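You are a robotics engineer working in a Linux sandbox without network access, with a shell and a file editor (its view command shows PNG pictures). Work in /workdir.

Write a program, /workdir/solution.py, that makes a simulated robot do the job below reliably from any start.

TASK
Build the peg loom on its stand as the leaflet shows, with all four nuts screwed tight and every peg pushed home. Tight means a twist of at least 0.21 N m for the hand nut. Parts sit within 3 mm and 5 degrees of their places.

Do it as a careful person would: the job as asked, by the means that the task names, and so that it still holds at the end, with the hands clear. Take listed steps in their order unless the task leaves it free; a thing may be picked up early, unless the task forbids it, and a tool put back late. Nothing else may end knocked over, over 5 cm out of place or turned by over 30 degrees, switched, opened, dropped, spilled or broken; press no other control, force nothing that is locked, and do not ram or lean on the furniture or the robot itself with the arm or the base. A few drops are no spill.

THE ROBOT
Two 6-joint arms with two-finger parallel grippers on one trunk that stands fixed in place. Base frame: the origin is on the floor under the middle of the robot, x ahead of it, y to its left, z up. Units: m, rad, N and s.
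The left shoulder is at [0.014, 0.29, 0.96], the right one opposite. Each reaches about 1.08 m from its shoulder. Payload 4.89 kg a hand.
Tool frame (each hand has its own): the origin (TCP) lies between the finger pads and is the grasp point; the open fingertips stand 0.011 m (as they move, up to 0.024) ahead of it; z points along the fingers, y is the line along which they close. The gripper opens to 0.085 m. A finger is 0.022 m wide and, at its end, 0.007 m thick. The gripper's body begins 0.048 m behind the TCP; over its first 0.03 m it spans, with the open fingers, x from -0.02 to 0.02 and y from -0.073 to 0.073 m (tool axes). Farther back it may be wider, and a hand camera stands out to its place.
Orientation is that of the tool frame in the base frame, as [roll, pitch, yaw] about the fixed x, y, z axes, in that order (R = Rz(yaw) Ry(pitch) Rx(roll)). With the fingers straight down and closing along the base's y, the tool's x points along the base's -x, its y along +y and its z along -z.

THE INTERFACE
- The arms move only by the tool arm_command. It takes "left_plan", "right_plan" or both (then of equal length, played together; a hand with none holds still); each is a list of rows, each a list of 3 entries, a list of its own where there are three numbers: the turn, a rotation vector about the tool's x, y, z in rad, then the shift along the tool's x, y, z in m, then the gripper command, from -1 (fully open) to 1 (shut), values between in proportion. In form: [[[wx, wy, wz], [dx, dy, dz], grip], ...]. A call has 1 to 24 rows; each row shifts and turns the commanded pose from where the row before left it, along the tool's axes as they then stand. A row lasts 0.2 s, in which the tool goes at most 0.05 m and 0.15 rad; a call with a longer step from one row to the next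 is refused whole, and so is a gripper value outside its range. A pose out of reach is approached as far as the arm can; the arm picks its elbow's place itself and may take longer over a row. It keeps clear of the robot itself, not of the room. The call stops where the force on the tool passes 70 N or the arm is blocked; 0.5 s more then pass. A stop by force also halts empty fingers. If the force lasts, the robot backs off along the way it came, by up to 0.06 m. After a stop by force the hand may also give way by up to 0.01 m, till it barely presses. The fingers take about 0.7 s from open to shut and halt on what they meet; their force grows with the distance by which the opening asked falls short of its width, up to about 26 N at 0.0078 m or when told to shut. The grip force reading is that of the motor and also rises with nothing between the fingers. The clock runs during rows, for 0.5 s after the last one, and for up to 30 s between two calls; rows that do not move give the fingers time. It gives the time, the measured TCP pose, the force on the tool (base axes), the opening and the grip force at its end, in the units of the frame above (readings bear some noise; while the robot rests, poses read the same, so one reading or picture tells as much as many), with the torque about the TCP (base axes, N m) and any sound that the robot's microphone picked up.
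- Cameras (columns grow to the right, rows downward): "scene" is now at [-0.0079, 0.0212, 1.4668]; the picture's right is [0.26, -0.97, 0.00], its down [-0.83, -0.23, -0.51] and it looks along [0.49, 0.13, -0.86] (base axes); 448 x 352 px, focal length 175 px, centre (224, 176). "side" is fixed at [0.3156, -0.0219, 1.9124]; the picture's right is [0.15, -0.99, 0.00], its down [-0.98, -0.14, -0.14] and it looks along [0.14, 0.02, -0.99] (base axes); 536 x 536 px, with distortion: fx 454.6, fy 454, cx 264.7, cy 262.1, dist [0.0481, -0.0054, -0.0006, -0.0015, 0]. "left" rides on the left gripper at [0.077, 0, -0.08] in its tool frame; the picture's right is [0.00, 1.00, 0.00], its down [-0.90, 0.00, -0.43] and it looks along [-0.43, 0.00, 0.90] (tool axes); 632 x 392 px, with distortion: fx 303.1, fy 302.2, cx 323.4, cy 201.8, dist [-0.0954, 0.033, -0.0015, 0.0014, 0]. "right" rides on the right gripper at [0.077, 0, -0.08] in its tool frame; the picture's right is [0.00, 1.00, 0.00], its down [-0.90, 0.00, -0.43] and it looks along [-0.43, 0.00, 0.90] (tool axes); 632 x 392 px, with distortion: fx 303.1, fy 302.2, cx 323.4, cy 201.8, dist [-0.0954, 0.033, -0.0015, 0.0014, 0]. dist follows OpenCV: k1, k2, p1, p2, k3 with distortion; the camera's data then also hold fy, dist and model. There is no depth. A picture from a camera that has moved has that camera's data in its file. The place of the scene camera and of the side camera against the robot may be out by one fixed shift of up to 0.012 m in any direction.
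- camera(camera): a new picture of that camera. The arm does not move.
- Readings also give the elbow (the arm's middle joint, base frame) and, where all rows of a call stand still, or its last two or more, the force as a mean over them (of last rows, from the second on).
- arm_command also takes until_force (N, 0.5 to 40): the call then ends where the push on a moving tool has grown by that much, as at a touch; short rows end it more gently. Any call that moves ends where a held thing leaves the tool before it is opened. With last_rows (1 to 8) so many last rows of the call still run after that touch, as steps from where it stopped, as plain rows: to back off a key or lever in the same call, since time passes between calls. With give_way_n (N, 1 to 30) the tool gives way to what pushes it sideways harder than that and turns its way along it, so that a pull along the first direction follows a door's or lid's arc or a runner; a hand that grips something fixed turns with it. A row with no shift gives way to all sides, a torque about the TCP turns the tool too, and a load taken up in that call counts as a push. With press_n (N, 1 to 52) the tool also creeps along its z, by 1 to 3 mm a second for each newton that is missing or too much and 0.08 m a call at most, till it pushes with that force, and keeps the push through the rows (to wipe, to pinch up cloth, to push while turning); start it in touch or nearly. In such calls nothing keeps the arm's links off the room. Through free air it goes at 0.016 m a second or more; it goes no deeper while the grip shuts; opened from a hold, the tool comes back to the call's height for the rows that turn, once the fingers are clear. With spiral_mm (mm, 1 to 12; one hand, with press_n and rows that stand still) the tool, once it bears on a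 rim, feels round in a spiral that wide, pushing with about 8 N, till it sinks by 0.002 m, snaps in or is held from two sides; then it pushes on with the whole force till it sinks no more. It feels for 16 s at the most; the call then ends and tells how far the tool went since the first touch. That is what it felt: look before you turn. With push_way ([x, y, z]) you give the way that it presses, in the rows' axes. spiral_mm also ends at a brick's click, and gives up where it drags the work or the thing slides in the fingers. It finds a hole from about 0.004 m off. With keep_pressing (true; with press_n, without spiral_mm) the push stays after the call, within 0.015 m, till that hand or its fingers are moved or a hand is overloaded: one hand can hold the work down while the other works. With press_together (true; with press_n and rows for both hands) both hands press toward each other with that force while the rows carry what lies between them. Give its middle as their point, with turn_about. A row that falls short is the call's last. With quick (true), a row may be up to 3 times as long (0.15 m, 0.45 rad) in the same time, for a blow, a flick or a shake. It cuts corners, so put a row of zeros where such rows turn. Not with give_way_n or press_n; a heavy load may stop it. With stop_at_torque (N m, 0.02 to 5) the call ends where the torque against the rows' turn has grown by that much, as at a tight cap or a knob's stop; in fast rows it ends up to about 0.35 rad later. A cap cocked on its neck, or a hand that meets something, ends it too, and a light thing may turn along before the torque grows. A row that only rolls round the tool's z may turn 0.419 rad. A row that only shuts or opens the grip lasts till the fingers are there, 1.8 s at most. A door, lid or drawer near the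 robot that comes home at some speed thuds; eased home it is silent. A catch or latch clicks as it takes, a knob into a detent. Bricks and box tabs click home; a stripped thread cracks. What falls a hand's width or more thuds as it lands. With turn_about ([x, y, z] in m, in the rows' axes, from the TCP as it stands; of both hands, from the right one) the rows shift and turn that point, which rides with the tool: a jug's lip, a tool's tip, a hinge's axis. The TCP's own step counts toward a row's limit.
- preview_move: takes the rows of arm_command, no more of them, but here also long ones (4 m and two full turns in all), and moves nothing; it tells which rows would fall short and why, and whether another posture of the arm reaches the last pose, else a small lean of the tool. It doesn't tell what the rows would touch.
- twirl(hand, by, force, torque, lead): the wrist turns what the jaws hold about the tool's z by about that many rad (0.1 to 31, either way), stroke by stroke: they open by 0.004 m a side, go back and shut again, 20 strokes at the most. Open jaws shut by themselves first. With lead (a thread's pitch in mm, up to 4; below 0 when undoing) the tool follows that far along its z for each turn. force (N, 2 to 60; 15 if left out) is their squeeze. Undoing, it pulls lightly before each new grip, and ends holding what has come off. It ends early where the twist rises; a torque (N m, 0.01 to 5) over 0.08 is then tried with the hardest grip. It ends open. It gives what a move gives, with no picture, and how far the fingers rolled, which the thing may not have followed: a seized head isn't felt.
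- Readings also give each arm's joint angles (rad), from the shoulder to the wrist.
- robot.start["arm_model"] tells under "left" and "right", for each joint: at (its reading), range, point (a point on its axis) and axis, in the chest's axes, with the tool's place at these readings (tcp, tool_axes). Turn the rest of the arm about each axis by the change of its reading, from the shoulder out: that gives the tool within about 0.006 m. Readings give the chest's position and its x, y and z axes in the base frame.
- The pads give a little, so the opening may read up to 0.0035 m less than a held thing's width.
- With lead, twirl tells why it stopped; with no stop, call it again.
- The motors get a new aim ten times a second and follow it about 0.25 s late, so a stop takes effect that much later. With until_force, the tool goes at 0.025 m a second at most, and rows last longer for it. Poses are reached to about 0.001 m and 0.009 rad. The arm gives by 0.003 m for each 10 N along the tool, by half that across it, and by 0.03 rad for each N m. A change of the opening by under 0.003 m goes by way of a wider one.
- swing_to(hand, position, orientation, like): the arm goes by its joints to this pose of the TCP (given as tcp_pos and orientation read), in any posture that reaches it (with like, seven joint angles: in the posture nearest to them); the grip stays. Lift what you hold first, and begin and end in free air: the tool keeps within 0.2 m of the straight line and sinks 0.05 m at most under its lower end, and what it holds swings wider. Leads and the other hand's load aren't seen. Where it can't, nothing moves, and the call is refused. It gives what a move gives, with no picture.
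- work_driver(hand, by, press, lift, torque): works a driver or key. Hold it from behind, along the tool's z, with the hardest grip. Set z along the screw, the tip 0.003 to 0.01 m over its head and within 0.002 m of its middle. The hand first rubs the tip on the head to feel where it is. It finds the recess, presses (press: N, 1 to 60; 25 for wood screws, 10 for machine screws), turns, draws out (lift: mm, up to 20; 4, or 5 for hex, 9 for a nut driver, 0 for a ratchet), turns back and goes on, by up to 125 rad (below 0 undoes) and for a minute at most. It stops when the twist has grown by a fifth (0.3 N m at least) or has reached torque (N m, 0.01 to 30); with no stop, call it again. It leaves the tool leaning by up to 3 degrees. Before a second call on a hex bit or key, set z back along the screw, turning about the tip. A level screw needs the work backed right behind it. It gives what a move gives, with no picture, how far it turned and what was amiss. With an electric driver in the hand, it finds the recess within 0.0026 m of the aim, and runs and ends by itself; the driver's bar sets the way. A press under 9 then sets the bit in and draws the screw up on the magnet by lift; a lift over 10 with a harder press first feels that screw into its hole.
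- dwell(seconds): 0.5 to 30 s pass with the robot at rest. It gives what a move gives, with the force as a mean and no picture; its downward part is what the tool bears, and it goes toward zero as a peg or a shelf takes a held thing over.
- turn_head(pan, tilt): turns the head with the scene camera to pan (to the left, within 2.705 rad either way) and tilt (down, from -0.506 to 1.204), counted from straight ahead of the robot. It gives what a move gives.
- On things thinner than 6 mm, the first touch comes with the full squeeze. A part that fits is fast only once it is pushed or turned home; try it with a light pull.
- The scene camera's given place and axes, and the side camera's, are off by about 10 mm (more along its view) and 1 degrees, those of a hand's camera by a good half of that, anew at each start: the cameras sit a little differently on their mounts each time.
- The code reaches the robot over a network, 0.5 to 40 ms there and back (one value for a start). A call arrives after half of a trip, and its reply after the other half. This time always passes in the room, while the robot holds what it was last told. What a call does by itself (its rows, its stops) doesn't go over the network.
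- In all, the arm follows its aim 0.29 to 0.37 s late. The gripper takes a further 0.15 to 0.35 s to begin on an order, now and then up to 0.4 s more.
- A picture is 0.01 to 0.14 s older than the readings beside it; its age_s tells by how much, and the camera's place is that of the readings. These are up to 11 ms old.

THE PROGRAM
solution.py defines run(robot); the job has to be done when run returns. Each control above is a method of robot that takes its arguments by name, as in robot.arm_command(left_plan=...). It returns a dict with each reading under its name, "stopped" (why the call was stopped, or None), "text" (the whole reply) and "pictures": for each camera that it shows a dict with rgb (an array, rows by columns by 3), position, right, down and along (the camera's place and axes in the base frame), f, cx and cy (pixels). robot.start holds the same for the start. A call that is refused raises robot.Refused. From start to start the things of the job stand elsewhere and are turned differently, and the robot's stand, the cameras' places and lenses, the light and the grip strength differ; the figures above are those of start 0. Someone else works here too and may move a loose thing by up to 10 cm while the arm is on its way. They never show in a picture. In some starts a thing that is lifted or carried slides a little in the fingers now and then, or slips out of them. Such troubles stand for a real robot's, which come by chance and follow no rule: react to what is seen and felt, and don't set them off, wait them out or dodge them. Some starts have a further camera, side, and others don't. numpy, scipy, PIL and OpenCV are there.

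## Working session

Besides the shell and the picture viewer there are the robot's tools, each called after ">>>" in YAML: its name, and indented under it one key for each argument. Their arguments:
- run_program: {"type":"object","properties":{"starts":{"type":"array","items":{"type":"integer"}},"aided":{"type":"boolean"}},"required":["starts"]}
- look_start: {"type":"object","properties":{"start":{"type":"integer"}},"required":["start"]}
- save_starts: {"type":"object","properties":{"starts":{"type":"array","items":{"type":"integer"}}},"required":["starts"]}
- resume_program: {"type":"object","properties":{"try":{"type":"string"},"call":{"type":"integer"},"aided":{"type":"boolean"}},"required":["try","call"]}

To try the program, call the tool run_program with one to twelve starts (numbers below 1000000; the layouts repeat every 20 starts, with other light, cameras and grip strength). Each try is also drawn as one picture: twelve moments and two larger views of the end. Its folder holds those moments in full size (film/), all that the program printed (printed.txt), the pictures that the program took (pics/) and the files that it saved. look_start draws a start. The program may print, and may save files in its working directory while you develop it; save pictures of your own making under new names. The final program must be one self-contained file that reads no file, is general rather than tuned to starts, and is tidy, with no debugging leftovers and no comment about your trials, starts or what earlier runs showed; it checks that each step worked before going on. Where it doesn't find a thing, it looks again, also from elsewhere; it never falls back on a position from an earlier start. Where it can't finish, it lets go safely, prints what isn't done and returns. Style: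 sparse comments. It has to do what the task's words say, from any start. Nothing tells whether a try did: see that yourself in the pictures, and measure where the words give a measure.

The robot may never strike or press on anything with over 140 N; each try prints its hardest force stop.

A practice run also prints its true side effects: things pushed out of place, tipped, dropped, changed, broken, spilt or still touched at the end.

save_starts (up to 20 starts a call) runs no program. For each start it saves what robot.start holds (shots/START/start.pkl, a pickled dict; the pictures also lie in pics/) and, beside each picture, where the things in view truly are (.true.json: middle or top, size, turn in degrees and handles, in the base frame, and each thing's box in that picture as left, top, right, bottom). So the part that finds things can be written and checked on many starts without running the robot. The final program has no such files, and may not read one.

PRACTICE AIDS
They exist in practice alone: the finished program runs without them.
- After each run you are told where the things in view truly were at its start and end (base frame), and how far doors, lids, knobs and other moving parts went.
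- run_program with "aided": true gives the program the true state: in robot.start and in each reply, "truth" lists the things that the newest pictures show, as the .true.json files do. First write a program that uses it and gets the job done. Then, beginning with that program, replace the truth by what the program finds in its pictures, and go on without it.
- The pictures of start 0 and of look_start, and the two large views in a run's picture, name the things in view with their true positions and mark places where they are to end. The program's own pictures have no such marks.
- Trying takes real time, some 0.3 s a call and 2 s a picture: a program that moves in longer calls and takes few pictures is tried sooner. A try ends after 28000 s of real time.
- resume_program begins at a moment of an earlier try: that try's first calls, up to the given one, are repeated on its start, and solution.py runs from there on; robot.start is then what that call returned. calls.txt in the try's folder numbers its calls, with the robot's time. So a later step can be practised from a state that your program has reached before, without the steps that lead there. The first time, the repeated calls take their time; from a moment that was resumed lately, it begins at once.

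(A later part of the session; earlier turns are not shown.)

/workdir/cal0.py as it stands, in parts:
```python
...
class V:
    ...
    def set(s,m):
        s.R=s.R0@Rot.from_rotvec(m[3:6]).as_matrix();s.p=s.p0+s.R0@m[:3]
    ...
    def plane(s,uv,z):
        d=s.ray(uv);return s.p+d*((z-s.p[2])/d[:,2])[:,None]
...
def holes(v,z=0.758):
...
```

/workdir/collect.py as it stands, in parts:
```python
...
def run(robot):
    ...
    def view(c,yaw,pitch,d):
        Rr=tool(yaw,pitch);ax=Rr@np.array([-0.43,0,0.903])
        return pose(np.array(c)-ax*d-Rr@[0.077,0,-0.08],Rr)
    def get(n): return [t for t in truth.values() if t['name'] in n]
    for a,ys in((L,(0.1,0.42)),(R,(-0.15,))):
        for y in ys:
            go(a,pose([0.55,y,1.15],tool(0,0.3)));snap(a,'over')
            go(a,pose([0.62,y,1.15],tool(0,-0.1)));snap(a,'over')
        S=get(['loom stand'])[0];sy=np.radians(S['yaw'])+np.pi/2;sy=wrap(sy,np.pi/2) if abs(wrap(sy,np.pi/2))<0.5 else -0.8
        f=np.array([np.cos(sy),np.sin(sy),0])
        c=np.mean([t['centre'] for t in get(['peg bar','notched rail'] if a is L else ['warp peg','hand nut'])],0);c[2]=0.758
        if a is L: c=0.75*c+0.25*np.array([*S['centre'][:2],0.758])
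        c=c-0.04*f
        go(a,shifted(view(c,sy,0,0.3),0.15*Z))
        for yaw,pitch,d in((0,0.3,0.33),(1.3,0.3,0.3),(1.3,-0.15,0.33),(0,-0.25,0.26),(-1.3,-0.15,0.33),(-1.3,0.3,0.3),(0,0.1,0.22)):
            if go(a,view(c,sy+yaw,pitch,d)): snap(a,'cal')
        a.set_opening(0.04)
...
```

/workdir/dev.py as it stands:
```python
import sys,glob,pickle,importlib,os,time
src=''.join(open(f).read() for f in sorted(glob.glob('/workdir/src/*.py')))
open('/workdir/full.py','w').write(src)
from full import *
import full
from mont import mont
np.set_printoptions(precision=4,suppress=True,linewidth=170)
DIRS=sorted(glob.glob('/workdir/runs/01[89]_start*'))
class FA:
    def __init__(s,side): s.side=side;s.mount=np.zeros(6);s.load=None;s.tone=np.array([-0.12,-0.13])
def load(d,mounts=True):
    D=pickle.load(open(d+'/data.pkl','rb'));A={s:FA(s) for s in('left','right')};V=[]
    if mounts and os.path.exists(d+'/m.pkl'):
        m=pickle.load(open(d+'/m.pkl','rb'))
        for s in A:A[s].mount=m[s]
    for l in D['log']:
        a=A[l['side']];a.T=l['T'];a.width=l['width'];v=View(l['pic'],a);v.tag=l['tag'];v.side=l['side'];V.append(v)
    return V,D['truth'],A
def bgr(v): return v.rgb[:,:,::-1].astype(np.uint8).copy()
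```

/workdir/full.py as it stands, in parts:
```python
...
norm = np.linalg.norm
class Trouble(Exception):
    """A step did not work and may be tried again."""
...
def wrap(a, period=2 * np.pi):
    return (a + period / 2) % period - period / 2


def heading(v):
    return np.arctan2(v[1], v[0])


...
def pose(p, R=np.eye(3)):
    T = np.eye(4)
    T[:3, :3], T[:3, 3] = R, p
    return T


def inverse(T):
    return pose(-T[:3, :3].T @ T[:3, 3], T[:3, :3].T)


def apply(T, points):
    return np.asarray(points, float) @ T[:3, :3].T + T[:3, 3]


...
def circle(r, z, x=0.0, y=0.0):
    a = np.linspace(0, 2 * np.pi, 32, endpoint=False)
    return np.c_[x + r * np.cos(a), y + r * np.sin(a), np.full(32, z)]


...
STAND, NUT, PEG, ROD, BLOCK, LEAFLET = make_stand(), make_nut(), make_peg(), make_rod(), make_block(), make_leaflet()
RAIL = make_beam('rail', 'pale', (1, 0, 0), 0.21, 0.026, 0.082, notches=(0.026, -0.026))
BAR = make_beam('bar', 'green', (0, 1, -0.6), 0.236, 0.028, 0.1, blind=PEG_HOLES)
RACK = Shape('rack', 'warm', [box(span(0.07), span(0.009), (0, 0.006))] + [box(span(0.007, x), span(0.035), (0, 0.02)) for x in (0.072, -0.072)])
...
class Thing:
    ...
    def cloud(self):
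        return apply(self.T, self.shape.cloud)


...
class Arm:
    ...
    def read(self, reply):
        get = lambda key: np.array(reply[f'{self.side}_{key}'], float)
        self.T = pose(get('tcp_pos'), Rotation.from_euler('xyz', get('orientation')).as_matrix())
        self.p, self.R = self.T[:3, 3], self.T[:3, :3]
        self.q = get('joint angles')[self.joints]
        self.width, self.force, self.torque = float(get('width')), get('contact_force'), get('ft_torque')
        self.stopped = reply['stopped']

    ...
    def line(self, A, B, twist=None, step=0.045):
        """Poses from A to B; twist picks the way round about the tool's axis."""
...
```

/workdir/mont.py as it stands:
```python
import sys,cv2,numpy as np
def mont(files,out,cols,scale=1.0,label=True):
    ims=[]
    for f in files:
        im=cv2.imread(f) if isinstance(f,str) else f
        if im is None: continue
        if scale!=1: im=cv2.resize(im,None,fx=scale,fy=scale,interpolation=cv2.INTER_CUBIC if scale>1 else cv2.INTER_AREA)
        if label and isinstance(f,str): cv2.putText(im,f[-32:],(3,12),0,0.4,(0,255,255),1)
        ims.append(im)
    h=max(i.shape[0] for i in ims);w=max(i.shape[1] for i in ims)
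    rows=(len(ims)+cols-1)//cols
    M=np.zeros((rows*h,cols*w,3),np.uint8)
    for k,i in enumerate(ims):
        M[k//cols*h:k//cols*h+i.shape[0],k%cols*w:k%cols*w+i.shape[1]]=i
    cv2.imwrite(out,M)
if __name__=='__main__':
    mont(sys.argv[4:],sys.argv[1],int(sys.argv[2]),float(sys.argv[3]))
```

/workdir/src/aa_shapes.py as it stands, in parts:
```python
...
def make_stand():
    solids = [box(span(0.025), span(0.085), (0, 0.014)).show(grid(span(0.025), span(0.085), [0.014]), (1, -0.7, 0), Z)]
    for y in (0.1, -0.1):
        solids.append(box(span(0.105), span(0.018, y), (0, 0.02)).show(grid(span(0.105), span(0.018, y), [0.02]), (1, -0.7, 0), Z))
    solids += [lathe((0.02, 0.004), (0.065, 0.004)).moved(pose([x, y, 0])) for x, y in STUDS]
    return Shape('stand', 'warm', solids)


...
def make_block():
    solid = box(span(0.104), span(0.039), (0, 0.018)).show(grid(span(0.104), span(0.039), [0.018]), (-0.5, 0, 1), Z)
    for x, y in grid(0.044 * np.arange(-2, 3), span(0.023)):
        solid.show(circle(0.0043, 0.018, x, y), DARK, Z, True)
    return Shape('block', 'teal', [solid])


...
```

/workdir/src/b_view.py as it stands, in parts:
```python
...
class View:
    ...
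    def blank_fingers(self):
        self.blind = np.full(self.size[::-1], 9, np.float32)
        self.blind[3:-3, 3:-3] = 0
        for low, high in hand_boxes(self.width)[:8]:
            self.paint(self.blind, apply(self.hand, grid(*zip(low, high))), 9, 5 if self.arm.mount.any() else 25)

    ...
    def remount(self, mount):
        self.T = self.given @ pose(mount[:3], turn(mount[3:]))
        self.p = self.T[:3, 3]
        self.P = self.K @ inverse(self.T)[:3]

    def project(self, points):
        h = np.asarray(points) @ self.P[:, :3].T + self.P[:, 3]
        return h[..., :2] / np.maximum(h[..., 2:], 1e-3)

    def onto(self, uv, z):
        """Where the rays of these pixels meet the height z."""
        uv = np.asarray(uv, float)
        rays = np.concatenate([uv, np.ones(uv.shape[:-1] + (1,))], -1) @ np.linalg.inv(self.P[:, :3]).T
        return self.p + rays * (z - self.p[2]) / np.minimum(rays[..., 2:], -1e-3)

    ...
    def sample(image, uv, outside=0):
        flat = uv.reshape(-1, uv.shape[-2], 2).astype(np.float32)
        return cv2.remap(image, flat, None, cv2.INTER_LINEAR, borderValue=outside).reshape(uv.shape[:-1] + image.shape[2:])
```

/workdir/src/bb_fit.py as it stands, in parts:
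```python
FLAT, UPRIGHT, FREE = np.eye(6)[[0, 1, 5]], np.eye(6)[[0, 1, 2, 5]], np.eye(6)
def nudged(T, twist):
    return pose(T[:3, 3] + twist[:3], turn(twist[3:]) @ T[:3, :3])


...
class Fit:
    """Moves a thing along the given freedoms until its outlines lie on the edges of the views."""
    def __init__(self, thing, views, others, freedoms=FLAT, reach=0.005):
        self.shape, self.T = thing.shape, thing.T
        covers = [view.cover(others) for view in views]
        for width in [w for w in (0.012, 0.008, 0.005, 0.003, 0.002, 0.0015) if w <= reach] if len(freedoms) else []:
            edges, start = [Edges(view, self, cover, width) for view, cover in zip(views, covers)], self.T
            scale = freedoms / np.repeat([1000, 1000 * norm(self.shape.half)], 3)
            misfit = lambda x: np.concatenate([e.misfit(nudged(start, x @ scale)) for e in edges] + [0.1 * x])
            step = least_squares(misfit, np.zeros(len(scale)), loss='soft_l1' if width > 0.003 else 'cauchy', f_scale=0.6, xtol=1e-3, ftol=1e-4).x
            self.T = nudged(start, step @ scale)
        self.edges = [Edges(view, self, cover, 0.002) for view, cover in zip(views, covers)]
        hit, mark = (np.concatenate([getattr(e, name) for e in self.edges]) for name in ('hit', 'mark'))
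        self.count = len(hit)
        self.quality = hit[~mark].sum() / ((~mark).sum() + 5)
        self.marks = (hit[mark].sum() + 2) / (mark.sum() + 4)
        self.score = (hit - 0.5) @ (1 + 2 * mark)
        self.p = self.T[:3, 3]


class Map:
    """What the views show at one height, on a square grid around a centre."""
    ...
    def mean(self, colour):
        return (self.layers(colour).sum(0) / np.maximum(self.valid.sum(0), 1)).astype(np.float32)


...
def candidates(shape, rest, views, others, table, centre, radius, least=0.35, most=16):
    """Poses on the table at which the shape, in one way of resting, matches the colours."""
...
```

```bash
cd /workdir && cat >> src/bb_fit.py <<'E'


def calibrate(arm, views, things, landmarks, table):
    """Finds how the camera sits on the hand, with the landmarks' poses; gives the table's height and the misfit."""
    for reach in (0.012, 0.005, 0.002):
        matches = []
        for view, (i, thing) in itertools.product(views, enumerate(landmarks)):
            if view.shows(thing) > 0.4:
                fit = Fit(thing, [view], [t for t in things if t is not thing], UPRIGHT if reach > 0.005 else FLAT, reach)
                if fit.quality > 0.55 and fit.count > 60:
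                    matches.append((i, fit.edges[0]))
        if len({id(edges.view) for _, edges in matches}) < 4:
            raise Trouble(f'the {arm.side} camera saw too little to be calibrated')

        def unpack(x):
            for view in views:
                view.remount(x[:6])
            return [nudged(thing.T, twist @ FLAT + x[6] * np.eye(6)[2]) for thing, twist in zip(landmarks, x[7:].reshape(-1, 3))]

        def misfit(x):
            poses = unpack(x)
            return np.concatenate([edges.misfit(poses[i]) * (1 + edges.mark) for i, edges in matches] + [30 * x])

        start = np.r_[arm.mount, np.zeros(1 + 3 * len(landmarks))]
        result = least_squares(misfit, start, loss='soft_l1' if reach > 0.005 else 'cauchy', f_scale=0.6, x_scale='jac', ftol=1e-4)
        for thing, T in zip(landmarks, unpack(result.x)):
            thing.T = T
        arm.mount, table = result.x[:6], table + result.x[6]
        for view in views:
            view.blank_fingers()
    return table, np.median(np.abs(result.fun))
E
python - <<'E'
s=open('/workdir/src/b_view.py').read()
s=s.replace('''    def onto(''','''    def shows(self, thing):
        return np.mean(self.sample(self.blind, self.project(thing.cloud[::7]), 9) == 0)

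    def onto(''')
open('/workdir/src/b_view.py','w').write(s)
E
cat > t2.py <<'E'
from dev import *
import cal0
def holecal(D,side):
    Vs=[cal0.V(l['pic']) for l in D['log'] if l['side']==side and l['tag']=='cal']
    m=np.zeros(6)
    for rad in (0.013,0.003):
        for v in Vs:v.set(m)
        H=[cal0.holes(v) for v in Vs];pts=[];obs=[]
        for k,h in enumerate(H):
            for uv,X_,r,res in h:
                d=[norm(X_-p) for p in pts]
                if d and min(d)<rad: obs.append((k,int(np.argmin(d)),uv))
                else: pts.append(X_);obs.append((k,len(pts)-1,uv))
        cnt=np.bincount([o[1] for o in obs]);obs=[o for o in obs if cnt[o[1]]>=4]
        K=np.array([o[0] for o in obs]);J=np.unique([o[1] for o in obs],return_inverse=True)[1];U=np.array([o[2] for o in obs])
        def f(x):
            P=np.zeros((len(U),3))
            for k,v in enumerate(Vs):
                v.set(x[:6])
                if (K==k).any():P[K==k]=v.plane(U[K==k],0.758+x[6])
            M=np.array([P[J==j].mean(0) for j in range(J.max()+1)])
            return ((P-M[J])[:,:2]*1000).ravel()
        s=least_squares(f,np.r_[m,0],loss='soft_l1',f_scale=0.3,x_scale='jac');m=s.x[:6]
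    return s.x*1000,s.fun.std()
for d in DIRS[int(sys.argv[1]):int(sys.argv[2])]:
    V,T,A=load(d,False);W=[v for v in V if v.tag=='over']
    print(d[-7:]);known=[]
    for sh,n in ((STAND,1),(BLOCK,1),(BAR,2),(RAIL,2)):
        C=candidates(sh,sh.rests[0],W,known,0.74,(0.55,0.2),0.55,0.5)
        known+=[Thing(sh,P) for s,P in C[:n]]
    table=0.74
    for side in A:
        t0=time.time()
        table,e=calibrate(A[side],[v for v in V if v.side==side and v.tag=='cal'],known,known,table)
        print(' ',side,(A[side].mount*1000).round(1),'table %.4f err %.2f %.0fs'%(table,e,time.time()-t0),(known[0].p*1000).round(1))
        try:
            x,r=holecal(pickle.load(open(d+'/data.pkl','rb')),side);print('   holes',x.round(1),'%.2f'%r)
        except Exception as ex: print('   holes failed')
    pickle.dump({s:A[s].mount for s in A},open(d+'/m.pkl','wb'))
    pickle.dump([(t.shape.name,t.T) for t in known],open(d+'/k.pkl','wb'))
E
export OMP_NUM_THREADS=1 OPENBLAS_NUM_THREADS=1; python t2.py 0 6 > /tmp/o1 2>&1 & sleep 2; python t2.py 6 12 > /tmp/o2 2>&1; wait; cat /tmp/o1 /tmp/o2
```

```text
start15
  left [-8.2 -0.2  6.4 -4.8 -9.2 -4.9] table 0.7397 err 0.22 9s [738.3  57.  739.7]
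   holes [ 8.4  0.  -3.7 -5.1 -9.5 -0.3 -0.1] 0.05
  right [-5.   2.5 -7.6  2.6  2.7  6.7] table 0.7394 err 0.57 3s [735.9  56.4 739.4]
   holes [-4.9  2.5 -9.5  2.7  2.5  6.8 -0.4] 0.10
_start7
  left [  1.6   0.4  -8.4 -10.7   9.5 -11.5] table 0.7393 err 0.25 7s [421.6 283.2 739.3]
   holes [  1.5   0.5  -7.3 -10.4   9.9 -10.3  -0.5] 0.14
  right [ -2.2  -2.  -14.2   2.5   9.2 -10.1] table 0.7396 err 0.48 3s [420.4 281.7 739.6]
   holes [ -2.   -2.7 -14.4   0.9   8.5 -12.3  -0.7] 0.12
start21
  left [ 5.  -2.5  8.7 -0.9 16.5 -5. ] table 0.7399 err 0.23 6s [523.1 174.2 739.9]
   holes [ 4.8 -2.3 10.1 -0.7 17.  -4.7  0. ] 0.11
  right [-2.6 -0.7 12.3 -3.2  1.3 12.7] table 0.7396 err 0.50 3s [521.4 173.3 739.6]
   holes [-2.4 -0.7 10.1 -2.8  0.4 10.3 -0.3] 0.16
start22
  left [ 3.9  1.2 -7.1  4.5 -4.5 -3.2] table 0.7400 err 0.23 9s [479.1 204.8 740. ]
   holes [ 4.   1.6 -6.3  5.7 -5.   0.   0.1] 0.17
  right [ 0.5  1.   6.7  9.2 -4.7 11.6] table 0.7390 err 0.42 2s [479.1 206.7 739. ]
   holes [ 0.5  0.6  6.5  8.1 -4.7 11.1 -1. ] 0.17
start24
  left [-1.9  3.9  8.6 -7.8  4.1  1.8] table 0.7391 err 0.35 9s [527.3 138.9 739.1]
   holes [-1.8  3.7  9.1 -8.6  3.9  1.5 -0.8] 0.38
  right [ 1.6  1.7  8.2 -4.7 -6.3 13.4] table 0.7383 err 0.53 4s [524.8 138.8 738.3]
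   holes [ 0.2  2.2  5.4 -3.7 -1.6  5.1 -1.2] 0.34
start26
  left [ -2.8   0.3  11.5  -0.4 -10.2 -17.1] table 0.7394 err 0.26 10s [576.4 175.4 739.4]
   holes [ -3.1   0.5  12.1   0.   -9.5 -16.4  -0.3] 0.15
  right [-2.3  2.3  2.9 -3.7 -1.8  9.7] table 0.7392 err 0.49 4s [573.9 174.4 739.2]
   holes [-1.9  2.4  2.2 -3.4 -2.9  5.9 -0.6] 0.15
start29
  left [ -3.2   0.1 -10.2  -5.4   0.1   7.1] table 0.7394 err 0.27 9s [479.5 209.5 739.4]
   holes [ -3.    0.1 -11.3  -5.4  -0.5   5.8  -0. ] 0.24
  right [-2.1  6.   7.9 -9.2 11.8 -2.3] table 0.7380 err 0.51 4s [478. 209. 738.]
   holes [-1.9  6.5  7.9 -7.5 11.2 -3.2 -1.9] 0.27
start31
  left [  6.5  -0.1 -12.7  -3.1  -1.2  -6.7] table 0.7404 err 0.22 9s [566.2 244.7 740.4]
   holes [  6.3  -0.4 -12.3  -3.7  -0.5  -6.6   0.3] 0.13
  right [-1.1  1.7  3.3 -2.1 13.2 -1.1] table 0.7396 err 0.47 4s [564.4 244.4 739.6]
   holes [ 0.3  1.3  2.8 -3.1  8.7  0.2 -0.4] 0.21
start33
  left [-0.5 -5.2  7.3 -6.  -6.1  2.4] table 0.7388 err 0.26 7s [431.9 190.6 738.8]
   holes [-0.8 -5.3  7.8 -5.9 -4.8  0.8 -1.3] 0.20
  right [-10.6   0.6   5.4  -1.3  12.5 -13.9] table 0.7376 err 0.55 4s [428.3 190.8 737.6]
   holes [-10.7   1.6   4.5   0.4  13.2 -18.4  -1.7] 0.22
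start34
  left [ 1.1 -2.8 11.6  5.6 -1.1 -1. ] table 0.7398 err 0.20 8s [448.7 212.8 739.8]
   holes [ 1.2 -2.8 12.5  5.7 -1.1 -1.1 -0.2] 0.12
  right [ 1.7  3.7 -1.5  4.8 -6.1 -3.3] table 0.7396 err 0.49 3s [447.1 211.9 739.6]
   holes [ 2.1  3.8 -1.1  5.2 -7.2 -3.4 -0.4] 0.14
start37
  left [ -2.4   3.7  -7.9  -2.5  -0.3 -20.8] table 0.7393 err 0.28 6s [704.1  85.3 739.3]
   holes [ -2.7   3.7  -5.7  -2.1   0.7 -21.3  -1. ] 0.21
  right [-6.6  0.5  4.9 19.6  2.5 -3.3] table 0.7393 err 0.59 6s [701.5  87.  739.3]
   holes [-6.   0.3  4.9 19.   0.8  0.3 -0.6] 0.22
start38
  left [ -2.2   0.3   3.8  -3.2  -0.4 -11.3] table 0.7400 err 0.27 10s [484.1 223.  740. ]
   holes [ -2.4   0.3   4.7  -3.1   0.3 -10.2   0.1] 0.13
  right [ -2.1  -0.6   0.7   2.6  -7.2 -10.7] table 0.7382 err 0.54 3s [482.8 221.  738.2]
   holes [-1.9 -0.6 -1.   2.4 -7.4 -8.2 -1.5] 0.19
```

```bash
cd /workdir && cat >> dev.py <<'E'
SH={s.name:s for s in (STAND,BLOCK,BAR,RAIL,ROD,NUT,PEG,LEAFLET,RACK)}
def known(d): return [Thing(SH[n],T) for n,T in pickle.load(open(d+'/k.pkl','rb'))]
def draw(fits,v,k=2,gain=1,crop=None):
    im=cv2.resize(bgr(v),None,fx=k,fy=k,interpolation=cv2.INTER_CUBIC);U=[]
    for f in fits:
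        for e in f.edges:
            if e.view is not v: continue
            uv=v.project(apply(f.T,e.points));U.append(uv)
            for p,q,h,w in zip(uv,e.found,e.hit,e.weight):
                P=tuple(int(c) for c in ((p+0.5)*k-0.5)*16);Q=tuple(int(c) for c in ((p+(q-p)*gain+0.5)*k-0.5)*16)
                if gain>1 and w>0.3: cv2.line(im,P,Q,(255,0,255),1,cv2.LINE_AA,4)
                cv2.circle(im,P,16,(255,0,0) if h else (0,0,255),-1,cv2.LINE_AA,4)
    if crop:
        c=(v.project(fits[0].p)*k).astype(int);im=cv2.getRectSubPix(im,(crop,crop),tuple(map(float,c)))
    return im
E
cat > t1.py <<'E'
from dev import *
ims=[]
for d,ii in((DIRS[5],11),(DIRS[9],11),(DIRS[5],23),(DIRS[9],12)):
    V,T,A=load(d);K=known(d);v=V[ii]
    F=[Fit(t,[v],[o for o in K if o is not t]) for t in K if v.shows(t)>0.2]
    print([(f.shape.name,f.count,round(f.quality,2),round(f.marks,2)) for f in F])
    ims.append(draw(F,v,1.4,8))
mont(ims,'v/a.png',2)
E
python t1.py
```

```text
[('stand', 431, np.float64(0.92), np.float64(0.5)), ('block', 113, np.float64(0.71), np.float64(0.46)), ('bar', 94, np.float64(0.92), np.float64(0.94)), ('rail', 316, np.float64(0.89), np.float64(0.59))]
[('stand', 443, np.float64(0.95), np.float64(0.5)), ('block', 141, np.float64(0.63), np.float64(0.82)), ('bar', 117, np.float64(0.93), np.float64(0.95)), ('rail', 275, np.float64(0.83), np.float64(0.49))]
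[('stand', 99, np.float64(0.81), np.float64(0.5)), ('block', 268, np.float64(0.97), np.float64(0.97))]
[('stand', 338, np.float64(0.8), np.float64(0.5)), ('bar', 176, np.float64(0.96), np.float64(0.97)), ('bar', 62, np.float64(0.9), np.float64(0.9)), ('rail', 284, np.float64(0.94), np.float64(0.81)), ('rail', 309, np.float64(0.86), np.float64(0.62))]
```

View /workdir/v/a.png

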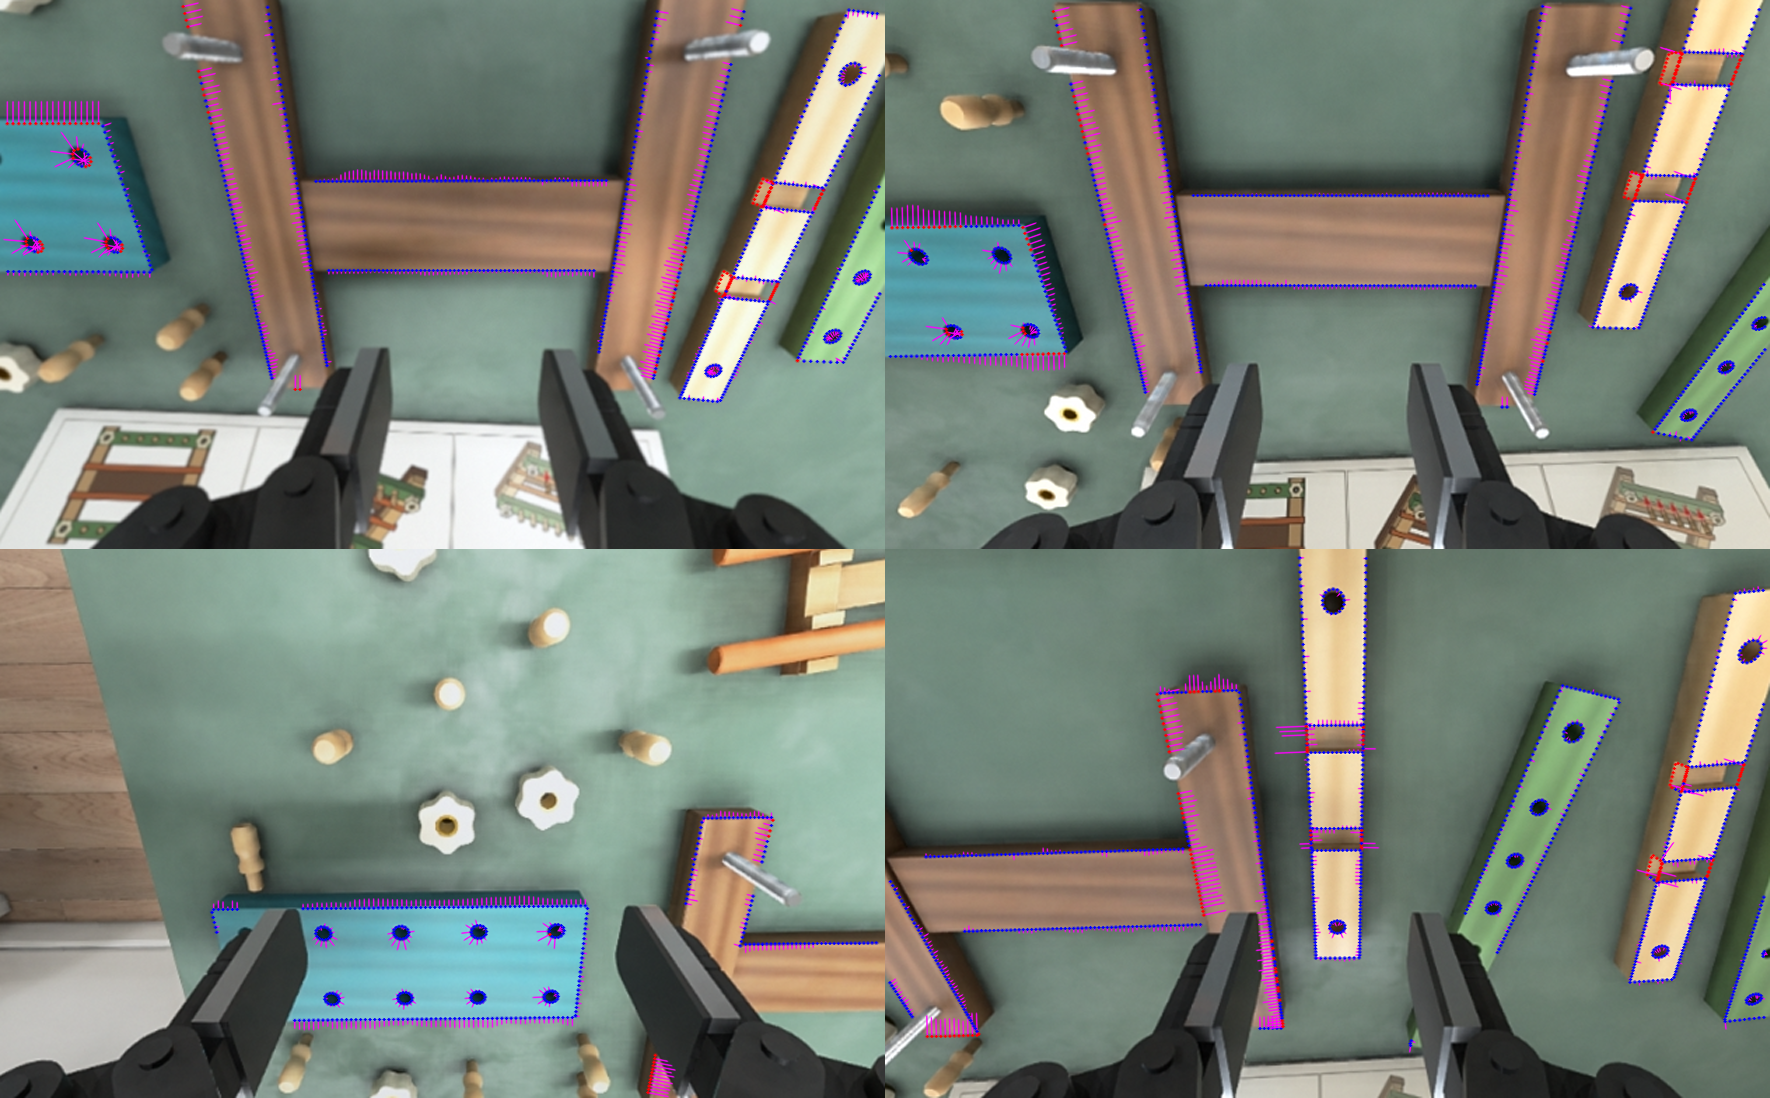

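```bash
cd /workdir && sed -i 's/span(0.018, y)/span(0.017, y)/g; s/span(0.104), span(0.039)/span(0.105), span(0.04)/g' src/aa_shapes.py && cat > t3.py <<'E'
from dev import *
from collections import defaultdict
R=defaultdict(list)
for d in DIRS[int(sys.argv[1]):int(sys.argv[2])]:
    V,T,A=load(d);K=known(d);W=[v for v in V if v.tag!='over']
    for t in K:
      for side in A:
        WW=[v for v in W if v.side==side and v.shows(t)>0.3]
        if len(WW)<4: continue
        f=Fit(t,WW,[o for o in K if o is not t],UPRIGHT)
        R[t.shape.name,'z'].append((f.p[2]-t.shape.rests[0][2,3]-0.74)*1000)
        for e in f.edges:
            P=apply(f.T,e.points);z=P[:,2:]
            Q=apply(inverse(f.T),e.view.onto(e.found,z));N=apply(inverse(f.T),e.view.onto(e.view.project(P)+e.normals,z))-e.points
            for p,q,w,m,n in zip(e.points,Q,e.weight,e.mark,N):
                if w<0.5 or m: continue
                h=t.shape.half
                if t.shape is STAND:
                    k='cross x' if p[2]<0.018 else 'end x' if abs(p[0])>np.abs(e.points[:,0]).max()-1e-5 and abs(p[0])>0.1 else 'outer y' if abs(p[1])>0.1 else 'inner y'
                else: k='end x' if abs(abs(p[0])-h[0])<1e-5 else 'side y'
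                R[t.shape.name,k].append(abs(q[0 if k[-1]=='x' else 1])*1000)
for k in sorted(R): print(k,len(R[k]),np.percentile(R[k],[10,25,50,75,90]).round(2))
E
export OMP_NUM_THREADS=1 OPENBLAS_NUM_THREADS=1; python t2.py 0 6 > /tmp/o1 2>&1 & sleep 2; python t2.py 6 12 > /tmp/o2 2>&1; wait; grep -v holes /tmp/o1 /tmp/o2 -h | cut -c1-100 | head -18; python t3.py 0 12
```

```text
start15
  left [-8.3 -0.2  6.6 -4.7 -8.8 -4. ] table 0.7397 err 0.23 6s [738.3  57.4 739.7]
  right [-4.5  2.3 -9.2  2.1  1.5  6.2] table 0.7396 err 0.29 3s [736.5  56.8 739.6]
_start7
  left [  1.5   0.5  -8.3 -10.5   9.9 -11.6] table 0.7393 err 0.24 7s [421.6 283.4 739.3]
  right [ -2.   -2.5 -15.5   1.6   8.7 -14.5] table 0.7393 err 0.28 3s [419.3 282.3 739.3]
start21
  left [ 4.8 -2.4  9.  -0.7 17.2 -5.3] table 0.7398 err 0.22 4s [523.1 174.5 739.8]
  right [-1.7 -0.9 10.3 -3.7 -1.4  8.2] table 0.7397 err 0.30 2s [520.1 174.1 739.7]
start22
  left [ 3.7  1.3 -7.   4.8 -4.1 -2.2] table 0.7400 err 0.23 7s [478.8 204.8 740. ]
  right [ 0.1  0.4  5.   7.9 -3.5  9.7] table 0.7388 err 0.26 1s [478.7 209.5 738.8]
start24
  left [-2.   4.   8.8 -7.6  4.6  2. ] table 0.7390 err 0.37 8s [527.2 138.9 739. ]
  right [ 0.8  1.8  5.9 -4.7 -3.8 10.1] table 0.7387 err 0.33 2s [523.6 140.8 738.7]
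start26
  left [ -3.    0.4  11.6  -0.3  -9.8 -17.5] table 0.7394 err 0.26 7s [576.5 175.8 739.4]
  right [-2.   1.9  1.3 -4.6 -2.5  5.7] table 0.7391 err 0.26 4s [573.2 175.5 739.1]
('bar', 'end x') 2673 [117.48 117.66 117.87 118.06 118.3 ]
('bar', 'side y') 28191 [13.54 13.72 13.91 14.07 14.33]
('bar', 'z') 24 [-1.08 -0.71 -0.36 -0.2   0.26]
('block', 'end x') 4208 [104.42 104.68 104.9  105.11 105.34]
('block', 'side y') 12432 [39.59 39.82 40.02 40.27 40.57]
('block', 'z') 12 [-2.   -1.6  -0.77 -0.52 -0.35]
('rail', 'end x') 2784 [104.64 104.83 105.01 105.21 105.4 ]
('rail', 'side y') 23085 [12.59 12.86 13.02 13.25 13.63]
('rail', 'z') 22 [-0.95 -0.67 -0.43 -0.09  0.3 ]
('stand', 'cross x') 14849 [23.97 24.63 25.12 25.59 26.19]
('stand', 'end x') 4275 [103.6  104.3  105.11 105.57 106.  ]
('stand', 'inner y') 15364 [81.44 81.89 82.32 82.73 83.16]
('stand', 'outer y') 15442 [116.7  117.06 117.41 117.79 118.25]
('stand', 'z') 24 [-1.76 -1.31 -0.62 -0.41 -0.22]
```

```bash
cd /workdir && sed -i 's/span(0.017, y)/span(0.0175, y)/g' src/aa_shapes.py && cat > t3.py <<'E'
from dev import *
for d in DIRS:
    V,T,A=load(d);K=known(d);t=K[0];tr=np.array(T[[x['name'] for x in T].index('loom stand')]['centre'])
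    s=d[-7:]
    for WW in ([v for v in V if v.tag=='cal' and v.side=='left'],[V[11]],[v for v in V if v.tag=='cal' and v.side=='right'],[v for v in V if v.tag=='stand' and v.side=='right']):
        f=Fit(t,WW,K[1:],UPRIGHT,0.008);s+=' | %5.1f %5.1f %5.1f %6.1f q%.2f'%(*((f.p-[*tr[:2],0.74])*1000),wrap(heading(f.T[:3,0])-heading(t.T[:3,0]))*1000,f.quality)
    for b in K[2:4]:
        tr=min((np.array(x['centre']) for x in T),key=lambda c:norm(c-b.p));s+=' bar %4.1f %4.1f'%tuple((b.p-tr)[:2]*1000)
    print(s)
E
python t3.py
```

```text
start15 |   1.2  -1.0  -0.9    2.3 q0.90 |   0.4  -1.1  -0.6    1.9 q0.98 |  -0.5  -0.9  -0.7    2.3 q0.90 |   0.3  -0.5  -1.0   -1.3 q0.95 bar  0.0  0.4 bar -0.2 -0.5
_start7 |   1.8   1.0  -1.6   -2.5 q0.91 |   1.3   0.6  -0.7   -2.7 q0.98 |  -0.7   0.4  -0.8    0.8 q0.94 |   0.4   0.5  -1.2   -1.7 q0.99 bar  0.6  1.4 bar -0.3  0.9
start21 |   1.2   0.1  -0.8   -5.4 q0.90 |   0.8  -0.1  -0.9   -4.6 q0.99 |  -1.8   0.6  -0.8    0.0 q0.97 |   0.1   0.4  -0.5   -1.5 q0.99 bar  0.7  0.5 bar  1.1  0.5
start22 |   0.1  -0.5  -0.5   -5.8 q0.92 |   0.5   0.2  -1.5   -6.1 q0.98 |  -0.6   3.3  -0.9    5.2 q0.90 |   0.6   1.2  -2.4   -7.7 q0.98 bar -0.1 -0.0 bar  0.1 -0.0
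start24 |   2.1   0.1  -0.5    7.1 q0.85 |   1.1  -0.4  -2.5    6.2 q0.97 |  -1.0   1.2  -2.1    3.2 q0.70 |   1.0  -0.1  -2.5    1.5 q0.93 bar -2.0 -5.8 bar  0.3 -0.5
start26 |   2.6   0.4  -0.9    5.1 q0.84 |   0.8  -1.8  -1.3    5.9 q0.99 |  -0.7   0.8  -1.4    1.7 q0.91 |   0.5   0.2  -1.4    1.1 q0.99 bar  0.2 -0.4 bar -1.5 -0.4
start29 |   1.6   0.5  -0.9   -1.3 q0.91 |   1.2  -1.3  -1.4   -1.0 q0.99 |  -0.2   0.6  -2.2    0.0 q0.92 |   0.9   0.7  -2.1   -1.5 q0.99 bar -0.2  0.7 bar -0.1  0.6
start31 |   1.2   0.5  -0.2   -5.7 q0.92 |   1.1   0.3   0.2   -7.0 q0.99 |  -0.5   1.3  -0.7    0.3 q0.87 |   0.6   0.6  -1.0   -0.4 q0.99 bar  0.2  0.5 bar -0.1 -0.5
start33 |   0.6   0.4  -0.9  -15.0 q0.90 |   1.1  -0.2  -1.9  -16.7 q0.95 |  -2.3   1.7  -2.1    1.4 q0.89 |   1.6  -0.4  -3.0    0.0 q0.96 bar  0.1 -0.7 bar 30.9 -3.1
start34 |   1.8  -0.3  -0.6    2.7 q0.90 |   1.5  -0.2  -0.7    2.7 q0.99 |   0.4  -0.5  -0.5    1.6 q0.90 |   0.5  -0.3  -0.9    0.7 q0.98 bar  0.4 -0.4 bar  0.2 -0.3
start37 |   2.1  -1.8  -1.3   -0.9 q0.88 |   0.0  -2.6  -1.5    0.3 q0.98 |  -0.2   0.4  -0.7    0.5 q0.92 |   0.7  -1.0  -0.9    0.1 q0.97 bar  0.1 -0.9 bar  0.4  0.9
start38 |   1.0   0.0  -0.5    6.4 q0.92 |   0.7  -1.1  -0.4    6.5 q0.99 |   0.2  -0.3  -2.3    4.2 q0.88 |   0.3  -0.4  -2.4    3.9 q0.99 bar -0.1  0.1 bar -0.3  0.4
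```

```bash
cd /workdir && sed -i "s/v.side==side and v.tag=='cal'\]/v.side==side and v.tag in ('cal','over')]/; s/^        try:/        if 0:/; s/^        except Exception as ex.*//" t2.py && export OMP_NUM_THREADS=1 OPENBLAS_NUM_THREADS=1; python t2.py 0 6 > /tmp/o1 2>&1 & sleep 2; python t2.py 6 12 > /tmp/o2 2>&1; wait; cd /workdir; python t3.py; cat > t4.py <<'E'
from dev import *
for d in DIRS[:12:2]+DIRS[9:10]:
    V,T,A=load(d);K=known(d);t=K[0]
    W=[v for v in V if v.tag in('cal','stand','notched rail','lease rod') and v.side=='left']
    f=Fit(t,W,K[1:],FLAT,0.005)
    def res(x):
        o=[]
        for e in f.edges:
            P=e.points.copy();c=P[:,2]<0.018;end=~c&(abs(P[:,0])>0.10499);out=~c&~end&(abs(P[:,1])>0.1);inn=~c&~end&~out
            P[c,2]+=x[3];P[~c,2]+=x[4];P[c,0]+=np.sign(P[c,0])*x[5]+x[9];P[end,0]+=np.sign(P[end,0])*x[6];P[out,1]+=np.sign(P[out,1])*x[7];P[inn,1]+=np.sign(P[inn,1])*x[8]
            o.append(((e.view.project(apply(nudged(f.T,x[:3]@FLAT),P))-e.found)*e.normals).sum(1)*e.weight)
        return np.concatenate(o)
    s=least_squares(res,np.zeros(10),loss='cauchy',f_scale=0.5,x_scale='jac')
    print(d[-7:],(s.x*1000).round(1),np.median(abs(s.fun)).round(2),np.median(abs(res(np.zeros(10)))).round(2))
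E
python t4.py
```

```text
start15 |   1.0  -1.1  -0.6   -0.1 q0.90 |   0.4  -1.0  -0.2   -0.7 q0.98 |  -0.3  -0.8  -0.6    0.8 q0.91 |   0.3  -0.6  -0.6   -2.5 q0.95 bar -0.2 -0.1 bar -0.5 -1.0
_start7 |   1.2   0.8  -1.4   -2.6 q0.92 |   1.1   0.8  -0.7   -2.7 q0.99 |   0.3   0.4  -0.8   -0.2 q0.91 |   0.4   0.7  -1.2   -2.7 q0.99 bar  0.9  1.0 bar -0.3  1.1
start21 |   0.7  -0.1  -0.5   -2.2 q0.90 |   0.5  -0.0  -0.1   -1.5 q0.99 |  -0.3   0.5  -0.4   -0.6 q0.95 |   0.1   0.6  -0.6   -1.9 q0.99 bar  1.1  0.5 bar  1.4  0.2
start22 |  -0.2  -0.7  -0.5   -4.5 q0.92 |   0.3   0.2  -1.3   -4.1 q0.97 |  -0.5   3.8  -0.8    3.9 q0.81 |   0.7   1.1  -2.7   -2.7 q0.97 bar -0.1 -0.1 bar  0.3 -0.0
start24 |   0.7  -0.6  -0.4    4.2 q0.84 |   0.9  -0.1  -1.7    3.8 q0.96 |   0.5   0.3  -2.0    1.1 q0.72 |   0.9   0.1  -2.5    0.3 q0.92 bar  1.1 -2.6 bar  0.8 -0.2
start26 |   1.1  -0.6  -0.6    2.1 q0.91 |   0.2  -1.4  -0.0    2.6 q0.99 |   0.9   0.2  -1.2    0.0 q0.91 |   0.5   0.6  -0.9   -0.5 q0.99 bar  0.3 -0.5 bar  0.0  0.8
start29 |   0.6  -0.2  -0.8   -4.2 q0.92 |   0.9  -1.0  -0.8   -3.6 q0.99 |   0.4   0.1  -2.0   -0.4 q0.92 |   0.9   0.8  -2.2   -2.5 q0.99 bar -0.0  0.5 bar  0.6  1.0
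start31 |   1.2   0.4  -0.0   -1.9 q0.92 |   0.9   0.3   0.5   -3.1 q0.99 |   0.6   0.9  -0.5   -0.8 q0.87 |   0.6   0.9  -0.8   -1.2 q0.99 bar  0.2  0.5 bar  0.0 -0.3
start33 |   0.5   0.1  -0.7   -6.8 q0.90 |   0.8  -0.2  -1.1   -8.4 q0.95 |  -0.0   0.4  -1.8    0.2 q0.86 |   1.6  -0.0  -3.1   -1.8 q0.95 bar  0.0 -0.7 bar 31.0 -3.1
start34 |   1.4  -0.5  -0.4   -0.6 q0.89 |   1.4  -0.1  -0.5   -0.6 q0.99 |   0.7  -0.7  -0.5   -0.8 q0.89 |   0.5  -0.3  -0.9   -1.7 q0.98 bar  0.4 -0.5 bar  0.6 -0.2
start37 |   0.9  -1.8  -0.5   -0.6 q0.91 |  -0.2  -2.0   0.3   -0.2 q0.98 |   0.5  -0.6  -0.6   -0.4 q0.91 |   0.8  -0.9  -1.0   -0.5 q0.97 bar  0.0  0.0 bar  0.1  1.1
start38 |   0.5  -0.3  -0.3    2.7 q0.94 |   0.4  -1.0   0.1    2.8 q0.99 |   1.2  -0.7  -2.0   -0.9 q0.86 |   0.3  -0.2  -2.5   -1.1 q0.99 bar -0.2  0.1 bar  0.3  0.5
start15 [-0.7  0.5 -1.4  2.1 -0.6  0.  -0.   0.2  0.   0.1] 0.23 0.42
start21 [-0.5 -0.1 -0.7  2.3 -0.1 -0.1 -0.2  0.1  0.1 -0.2] 0.21 0.32
start24 [-0.2  0.7  0.2  2.4  0.5 -0.1 -0.5  0.1 -0.1 -0. ] 0.32 0.49
start29 [-0.9 -0.3 -1.1  2.7 -0.1 -0.  -0.3  0.6  0.4  0.3] 0.34 0.48
start33 [-1.1  0.1 -1.1  2.   0.4  0.1 -0.3  0.2 -0.2 -0.2] 0.32 0.5
start37 [-0.7 -0.2 -0.5  2.8 -0.8 -0.1  0.5  0.7  0.5  0.5] 0.25 0.4
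start34 [-0.7  0.1 -0.6  2.5  0.1 -0.1 -0.4 -0.1 -0.1  0.1] 0.2 0.33
```

```bash
cd /workdir && sed -i 's/(0, 0.014)).show(grid(span(0.025), span(0.085), \[0.014\])/(0, 0.0165)).show(grid(span(0.025), span(0.085), [0.0165])/' src/aa_shapes.py && cat > t5.py <<'E'
from dev import *
for d in DIRS:
    D=pickle.load(open(d+'/data.pkl','rb'));o=[];ag=[]
    for l in D['log']:
        c=apply(inverse(l['T']),l['pic']['position']);o.append(c);ag.append(l['pic'].get('age_s',-1))
    o=np.array(o);e=norm(o-np.median(o,0),axis=1)*1000
    print(d[-7:],np.median(o,0),np.percentile(e,[50,90,100]).round(2),np.percentile(ag,[0,50,100]),{k:v for k,v in l['pic'].items() if k in('f','fy','cx','cy','dist')})
E
python t5.py
```

```text
start15 [ 0.0771 -0.0001 -0.08  ] [0.4  0.58 0.75] [0.018 0.029 0.048] {'f': 303.1, 'cx': 323.4, 'cy': 201.8, 'fy': 302.2, 'dist': array([-0.0954,  0.033 , -0.0015,  0.0014,  0.    ])}
_start7 [ 0.0768  0.     -0.08  ] [0.71 1.94 2.25] [0.015 0.029 0.047] {'f': 303.1, 'cx': 323.4, 'cy': 201.8, 'fy': 302.2, 'dist': array([-0.0954,  0.033 , -0.0015,  0.0014,  0.    ])}
start21 [ 0.0769  0.0002 -0.0802] [0.53 0.74 0.83] [0.018  0.0355 0.051 ] {'f': 303.1, 'cx': 323.4, 'cy': 201.8, 'fy': 302.2, 'dist': array([-0.0954,  0.033 , -0.0015,  0.0014,  0.    ])}
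start22 [ 0.0768  0.     -0.0801] [0.45 0.64 0.68] [0.02  0.036 0.048] {'f': 303.1, 'cx': 323.4, 'cy': 201.8, 'fy': 302.2, 'dist': array([-0.0954,  0.033 , -0.0015,  0.0014,  0.    ])}
start24 [ 0.077   0.0002 -0.0801] [0.36 0.77 0.87] [0.106  0.1215 0.137 ] {'f': 303.1, 'cx': 323.4, 'cy': 201.8, 'fy': 302.2, 'dist': array([-0.0954,  0.033 , -0.0015,  0.0014,  0.    ])}
start26 [ 0.0768  0.0001 -0.08  ] [0.33 0.55 0.82] [0.078 0.095 0.108] {'f': 303.1, 'cx': 323.4, 'cy': 201.8, 'fy': 302.2, 'dist': array([-0.0954,  0.033 , -0.0015,  0.0014,  0.    ])}
start29 [ 0.0768  0.0001 -0.0801] [0.43 0.74 0.86] [0.091 0.105 0.124] {'f': 303.1, 'cx': 323.4, 'cy': 201.8, 'fy': 302.2, 'dist': array([-0.0954,  0.033 , -0.0015,  0.0014,  0.    ])}
start31 [ 0.0769  0.0002 -0.08  ] [0.35 0.65 0.89] [0.019  0.0335 0.052 ] {'f': 303.1, 'cx': 323.4, 'cy': 201.8, 'fy': 302.2, 'dist': array([-0.0954,  0.033 , -0.0015,  0.0014,  0.    ])}
start33 [ 0.0768 -0.     -0.0801] [0.49 0.77 0.94] [0.078 0.096 0.11 ] {'f': 303.1, 'cx': 323.4, 'cy': 201.8, 'fy': 302.2, 'dist': array([-0.0954,  0.033 , -0.0015,  0.0014,  0.    ])}
start34 [ 0.0771  0.0001 -0.0801] [0.44 0.66 0.73] [0.013  0.0295 0.046 ] {'f': 303.1, 'cx': 323.4, 'cy': 201.8, 'fy': 302.2, 'dist': array([-0.0954,  0.033 , -0.0015,  0.0014,  0.    ])}
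start37 [ 0.0769  0.0002 -0.0801] [0.42 0.64 0.73] [0.078 0.097 0.112] {'f': 303.1, 'cx': 323.4, 'cy': 201.8, 'fy': 302.2, 'dist': array([-0.0954,  0.033 , -0.0015,  0.0014,  0.    ])}
start38 [ 0.0769  0.0001 -0.0801] [0.38 0.58 0.73] [0.073 0.086 0.1  ] {'f': 303.1, 'cx': 323.4, 'cy': 201.8, 'fy': 302.2, 'dist': array([-0.0954,  0.033 , -0.0015,  0.0014,  0.    ])}
```

```bash
cd /workdir && cat >> src/bb_fit.py <<'E'


def find(shape, views, others, table, centre, radius, rests=None, most=16):
    """Verified poses of a shape on the table, the best first."""
    fits = []
    for rest in shape.rests[:rests]:
        for _, T in candidates(shape, rest, views, others, table, centre, radius, most=most):
            thing = Thing(shape, T)
            near = sorted((v for v in views if v.shows(thing) > 0.5), key=lambda v: norm(v.p - thing.p))[:5]
            ends = (0, np.pi) if shape is PEG and abs(T[2, 2]) < 0.5 else (0,)
            fits += [Fit(Thing(shape, nudged(T, [0, 0, 0, 0, 0, end])), near, others, FLAT, 0.005) for end in ends if near]
    kept = []
    for fit in sorted(fits, key=lambda f: -f.score):
        if fit.good and all(not overlap(fit, other) for other in kept):
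            kept.append(fit)
    return kept


def overlap(a, b):
    inside = np.abs(apply(inverse(a.T) @ b.T, b.shape.cloud)) < a.shape.half + 0.001
    return inside.all(1).mean() > 0.1
E
python - <<'E'
s=open('/workdir/src/bb_fit.py').read()
s=s.replace("        self.p = self.T[:3, 3]\n\n\nclass Map","        self.p, self.good = self.T[:3, 3], self.quality > 0.3\n\n\nclass Map")
open('/workdir/src/bb_fit.py','w').write(s)
E
cat > t1.py <<'E'
from dev import *
for d in DIRS[int(sys.argv[1]):int(sys.argv[2])]:
    V,T,A=load(d);K=known(d);W=[v for v in V if v.tag in('over','cal')]
    print(d[-7:])
    for sh,n,nm in ((ROD,2,'lease rod'),(NUT,4,''),(PEG,10,'warp peg')):
        t0=time.time();C=find(sh,W,K,0.74,K[0].p if sh is ROD else K[1].p,0.35,rests=2 if sh is PEG else 1);t1=time.time()
        def err(f):
            c=[np.array(x['centre']) for x in T if x['name']==nm]
            return min(norm(x-f.p) for x in c)*1000 if c else 0
        print(' ',sh.name,'%.0fs'%(t1-t0),' '.join(('|' if i==n else '')+'%.2f/%.2f/%d%s'%(f.quality,f.marks,err(f),'L' if abs(f.T[2,2])<0.5 else '') if sh is NUT else ('|' if i==n else '')+'%.2f/%d%s'%(f.quality,err(f),'L' if abs(f.T[2,2])<0.5 else '') for i,f in enumerate(C[:n+3])))
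        K+=[Thing(sh,f.T) for f in C[:n]]
        if sh is ROD: K.append(Thing(RACK,pose([*((K[-1].p+K[-2].p)/2)[:2],0.74],K[-1].T[:3,:3])))
E
export OMP_NUM_THREADS=1 OPENBLAS_NUM_THREADS=1; python t2.py 0 6 > /tmp/o1 2>&1 & sleep 2; python t2.py 6 12 > /tmp/o2 2>&1; wait;python t1.py 0 6 > /tmp/o1 2>&1 & sleep 2; python t1.py 6 12 > /tmp/o2 2>&1; wait; cat /tmp/o1 /tmp/o2
```

```text
start15
  rod 2s 0.95/1 0.96/0
  nut 2s 0.55/0.39/0 0.51/0.33/0 0.33/0.42/0 0.44/0.20/0 |0.31/0.03/0
  peg 8s 0.84/0 0.77/0 0.78/32 0.76/0 0.76/0 0.75/0 0.77/0 0.77/1 0.76/0 0.74/0
_start7
  rod 3s 0.94/1 0.86/0
  nut 2s 0.40/0.62/0 0.45/0.42/0 0.49/0.26/0 0.47/0.28/0
  peg 9s 0.81/0 0.80/0 0.78/0 0.79/1 0.81/0 0.79/1 0.71/62L 0.82/0 0.75/0 0.65/1 |0.32/88L
start21
  rod 2s 
  nut 1s 0.43/0.84/0 0.43/0.62/0 0.41/0.55/0 0.42/0.44/0
  peg 8s 0.81/1 0.78/1 0.82/0 0.79/0 0.77/0 0.76/0 0.75/0 0.65/71 0.40/1 0.41/0 |0.33/138L 0.33/156L
start22
  rod 2s 0.94/0 0.95/2
  nut 1s 0.45/0.82/0 0.36/0.44/0 0.37/0.42/0 0.36/0.21/0
  peg 8s 0.83/1 0.77/0 0.74/0 0.74/1 0.77/0 0.76/0 0.74/1 0.73/1 0.70/1 0.71/38
start24
  rod 2s 0.84/1 0.68/1
  nut 1s 0.38/0.45/0 0.46/0.38/0 0.38/0.45/0 0.53/0.15/0
  peg 7s 0.72/1 0.77/0 0.76/1 0.76/1 0.72/1 0.70/0 0.67/1 0.67/1 0.59/202 0.65/1 |0.34/237L
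start26
  rod 2s 0.76/0 0.74/1
  nut 2s 0.52/0.43/0 0.36/0.42/0 0.50/0.34/0 0.46/0.30/0
  peg 7s 0.74/0L 0.81/0 0.76/0 0.79/0 0.79/0 0.76/0 0.74/71 0.76/0 0.71/0 0.71/1
start29
  rod 3s 0.86/0 0.82/0
  nut 1s 0.35/0.49/0 0.37/0.54/0 0.44/0.32/0 0.40/0.32/0
  peg 8s 0.80/1 0.79/0 0.73/0 0.67/102L 0.74/1 0.72/0 0.73/0 0.71/0 0.67/0 0.67/1
start31
  rod 2s 0.92/0 0.88/0
  nut 2s 0.40/0.85/0 0.43/0.57/0 0.49/0.22/0 0.40/0.29/0
  peg 9s 0.84/0 0.81/0 0.77/0 0.79/1 0.75/34 0.76/0 0.73/1 0.72/0 0.77/0 0.72/0
start33
  rod 2s 0.88/1 0.92/2
  nut 1s 0.44/0.68/0 0.47/0.49/0 0.36/0.46/0 0.45/0.36/0
  peg 8s 0.72/1 0.72/0 0.73/114 0.70/0 0.71/1 0.67/1 0.64/1 0.65/1 0.52/0 0.50/1
start34
  rod 2s 0.93/3 0.93/3
  nut 1s 0.51/0.90/0 0.47/0.49/0 0.35/0.57/0 0.42/0.39/0
  peg 7s 0.78/0 0.72/0L 0.78/0 0.78/0 0.74/55 0.78/0 0.76/0 0.72/0 0.70/0 0.73/0
start37
  rod 2s 0.96/1 0.81/1
  nut 2s 0.45/0.50/0 0.42/0.52/0 0.40/0.45/0 0.47/0.31/0 |0.40/0.03/0
  peg 6s 0.80/67 0.80/0 0.74/0 0.75/0 0.78/0 0.75/0 0.74/0 0.74/1 0.73/0 0.73/1 |0.38/120L 0.35/159L
start38
  rod 2s 0.74/0 0.81/0
  nut 2s 0.47/0.59/0 0.39/0.43/0 0.40/0.32/0 0.47/0.24/0
  peg 8s 0.81/69 0.80/1 0.73/1 0.77/1 0.75/0 0.75/1 0.74/1 0.77/1 0.71/1 0.66/1L
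```

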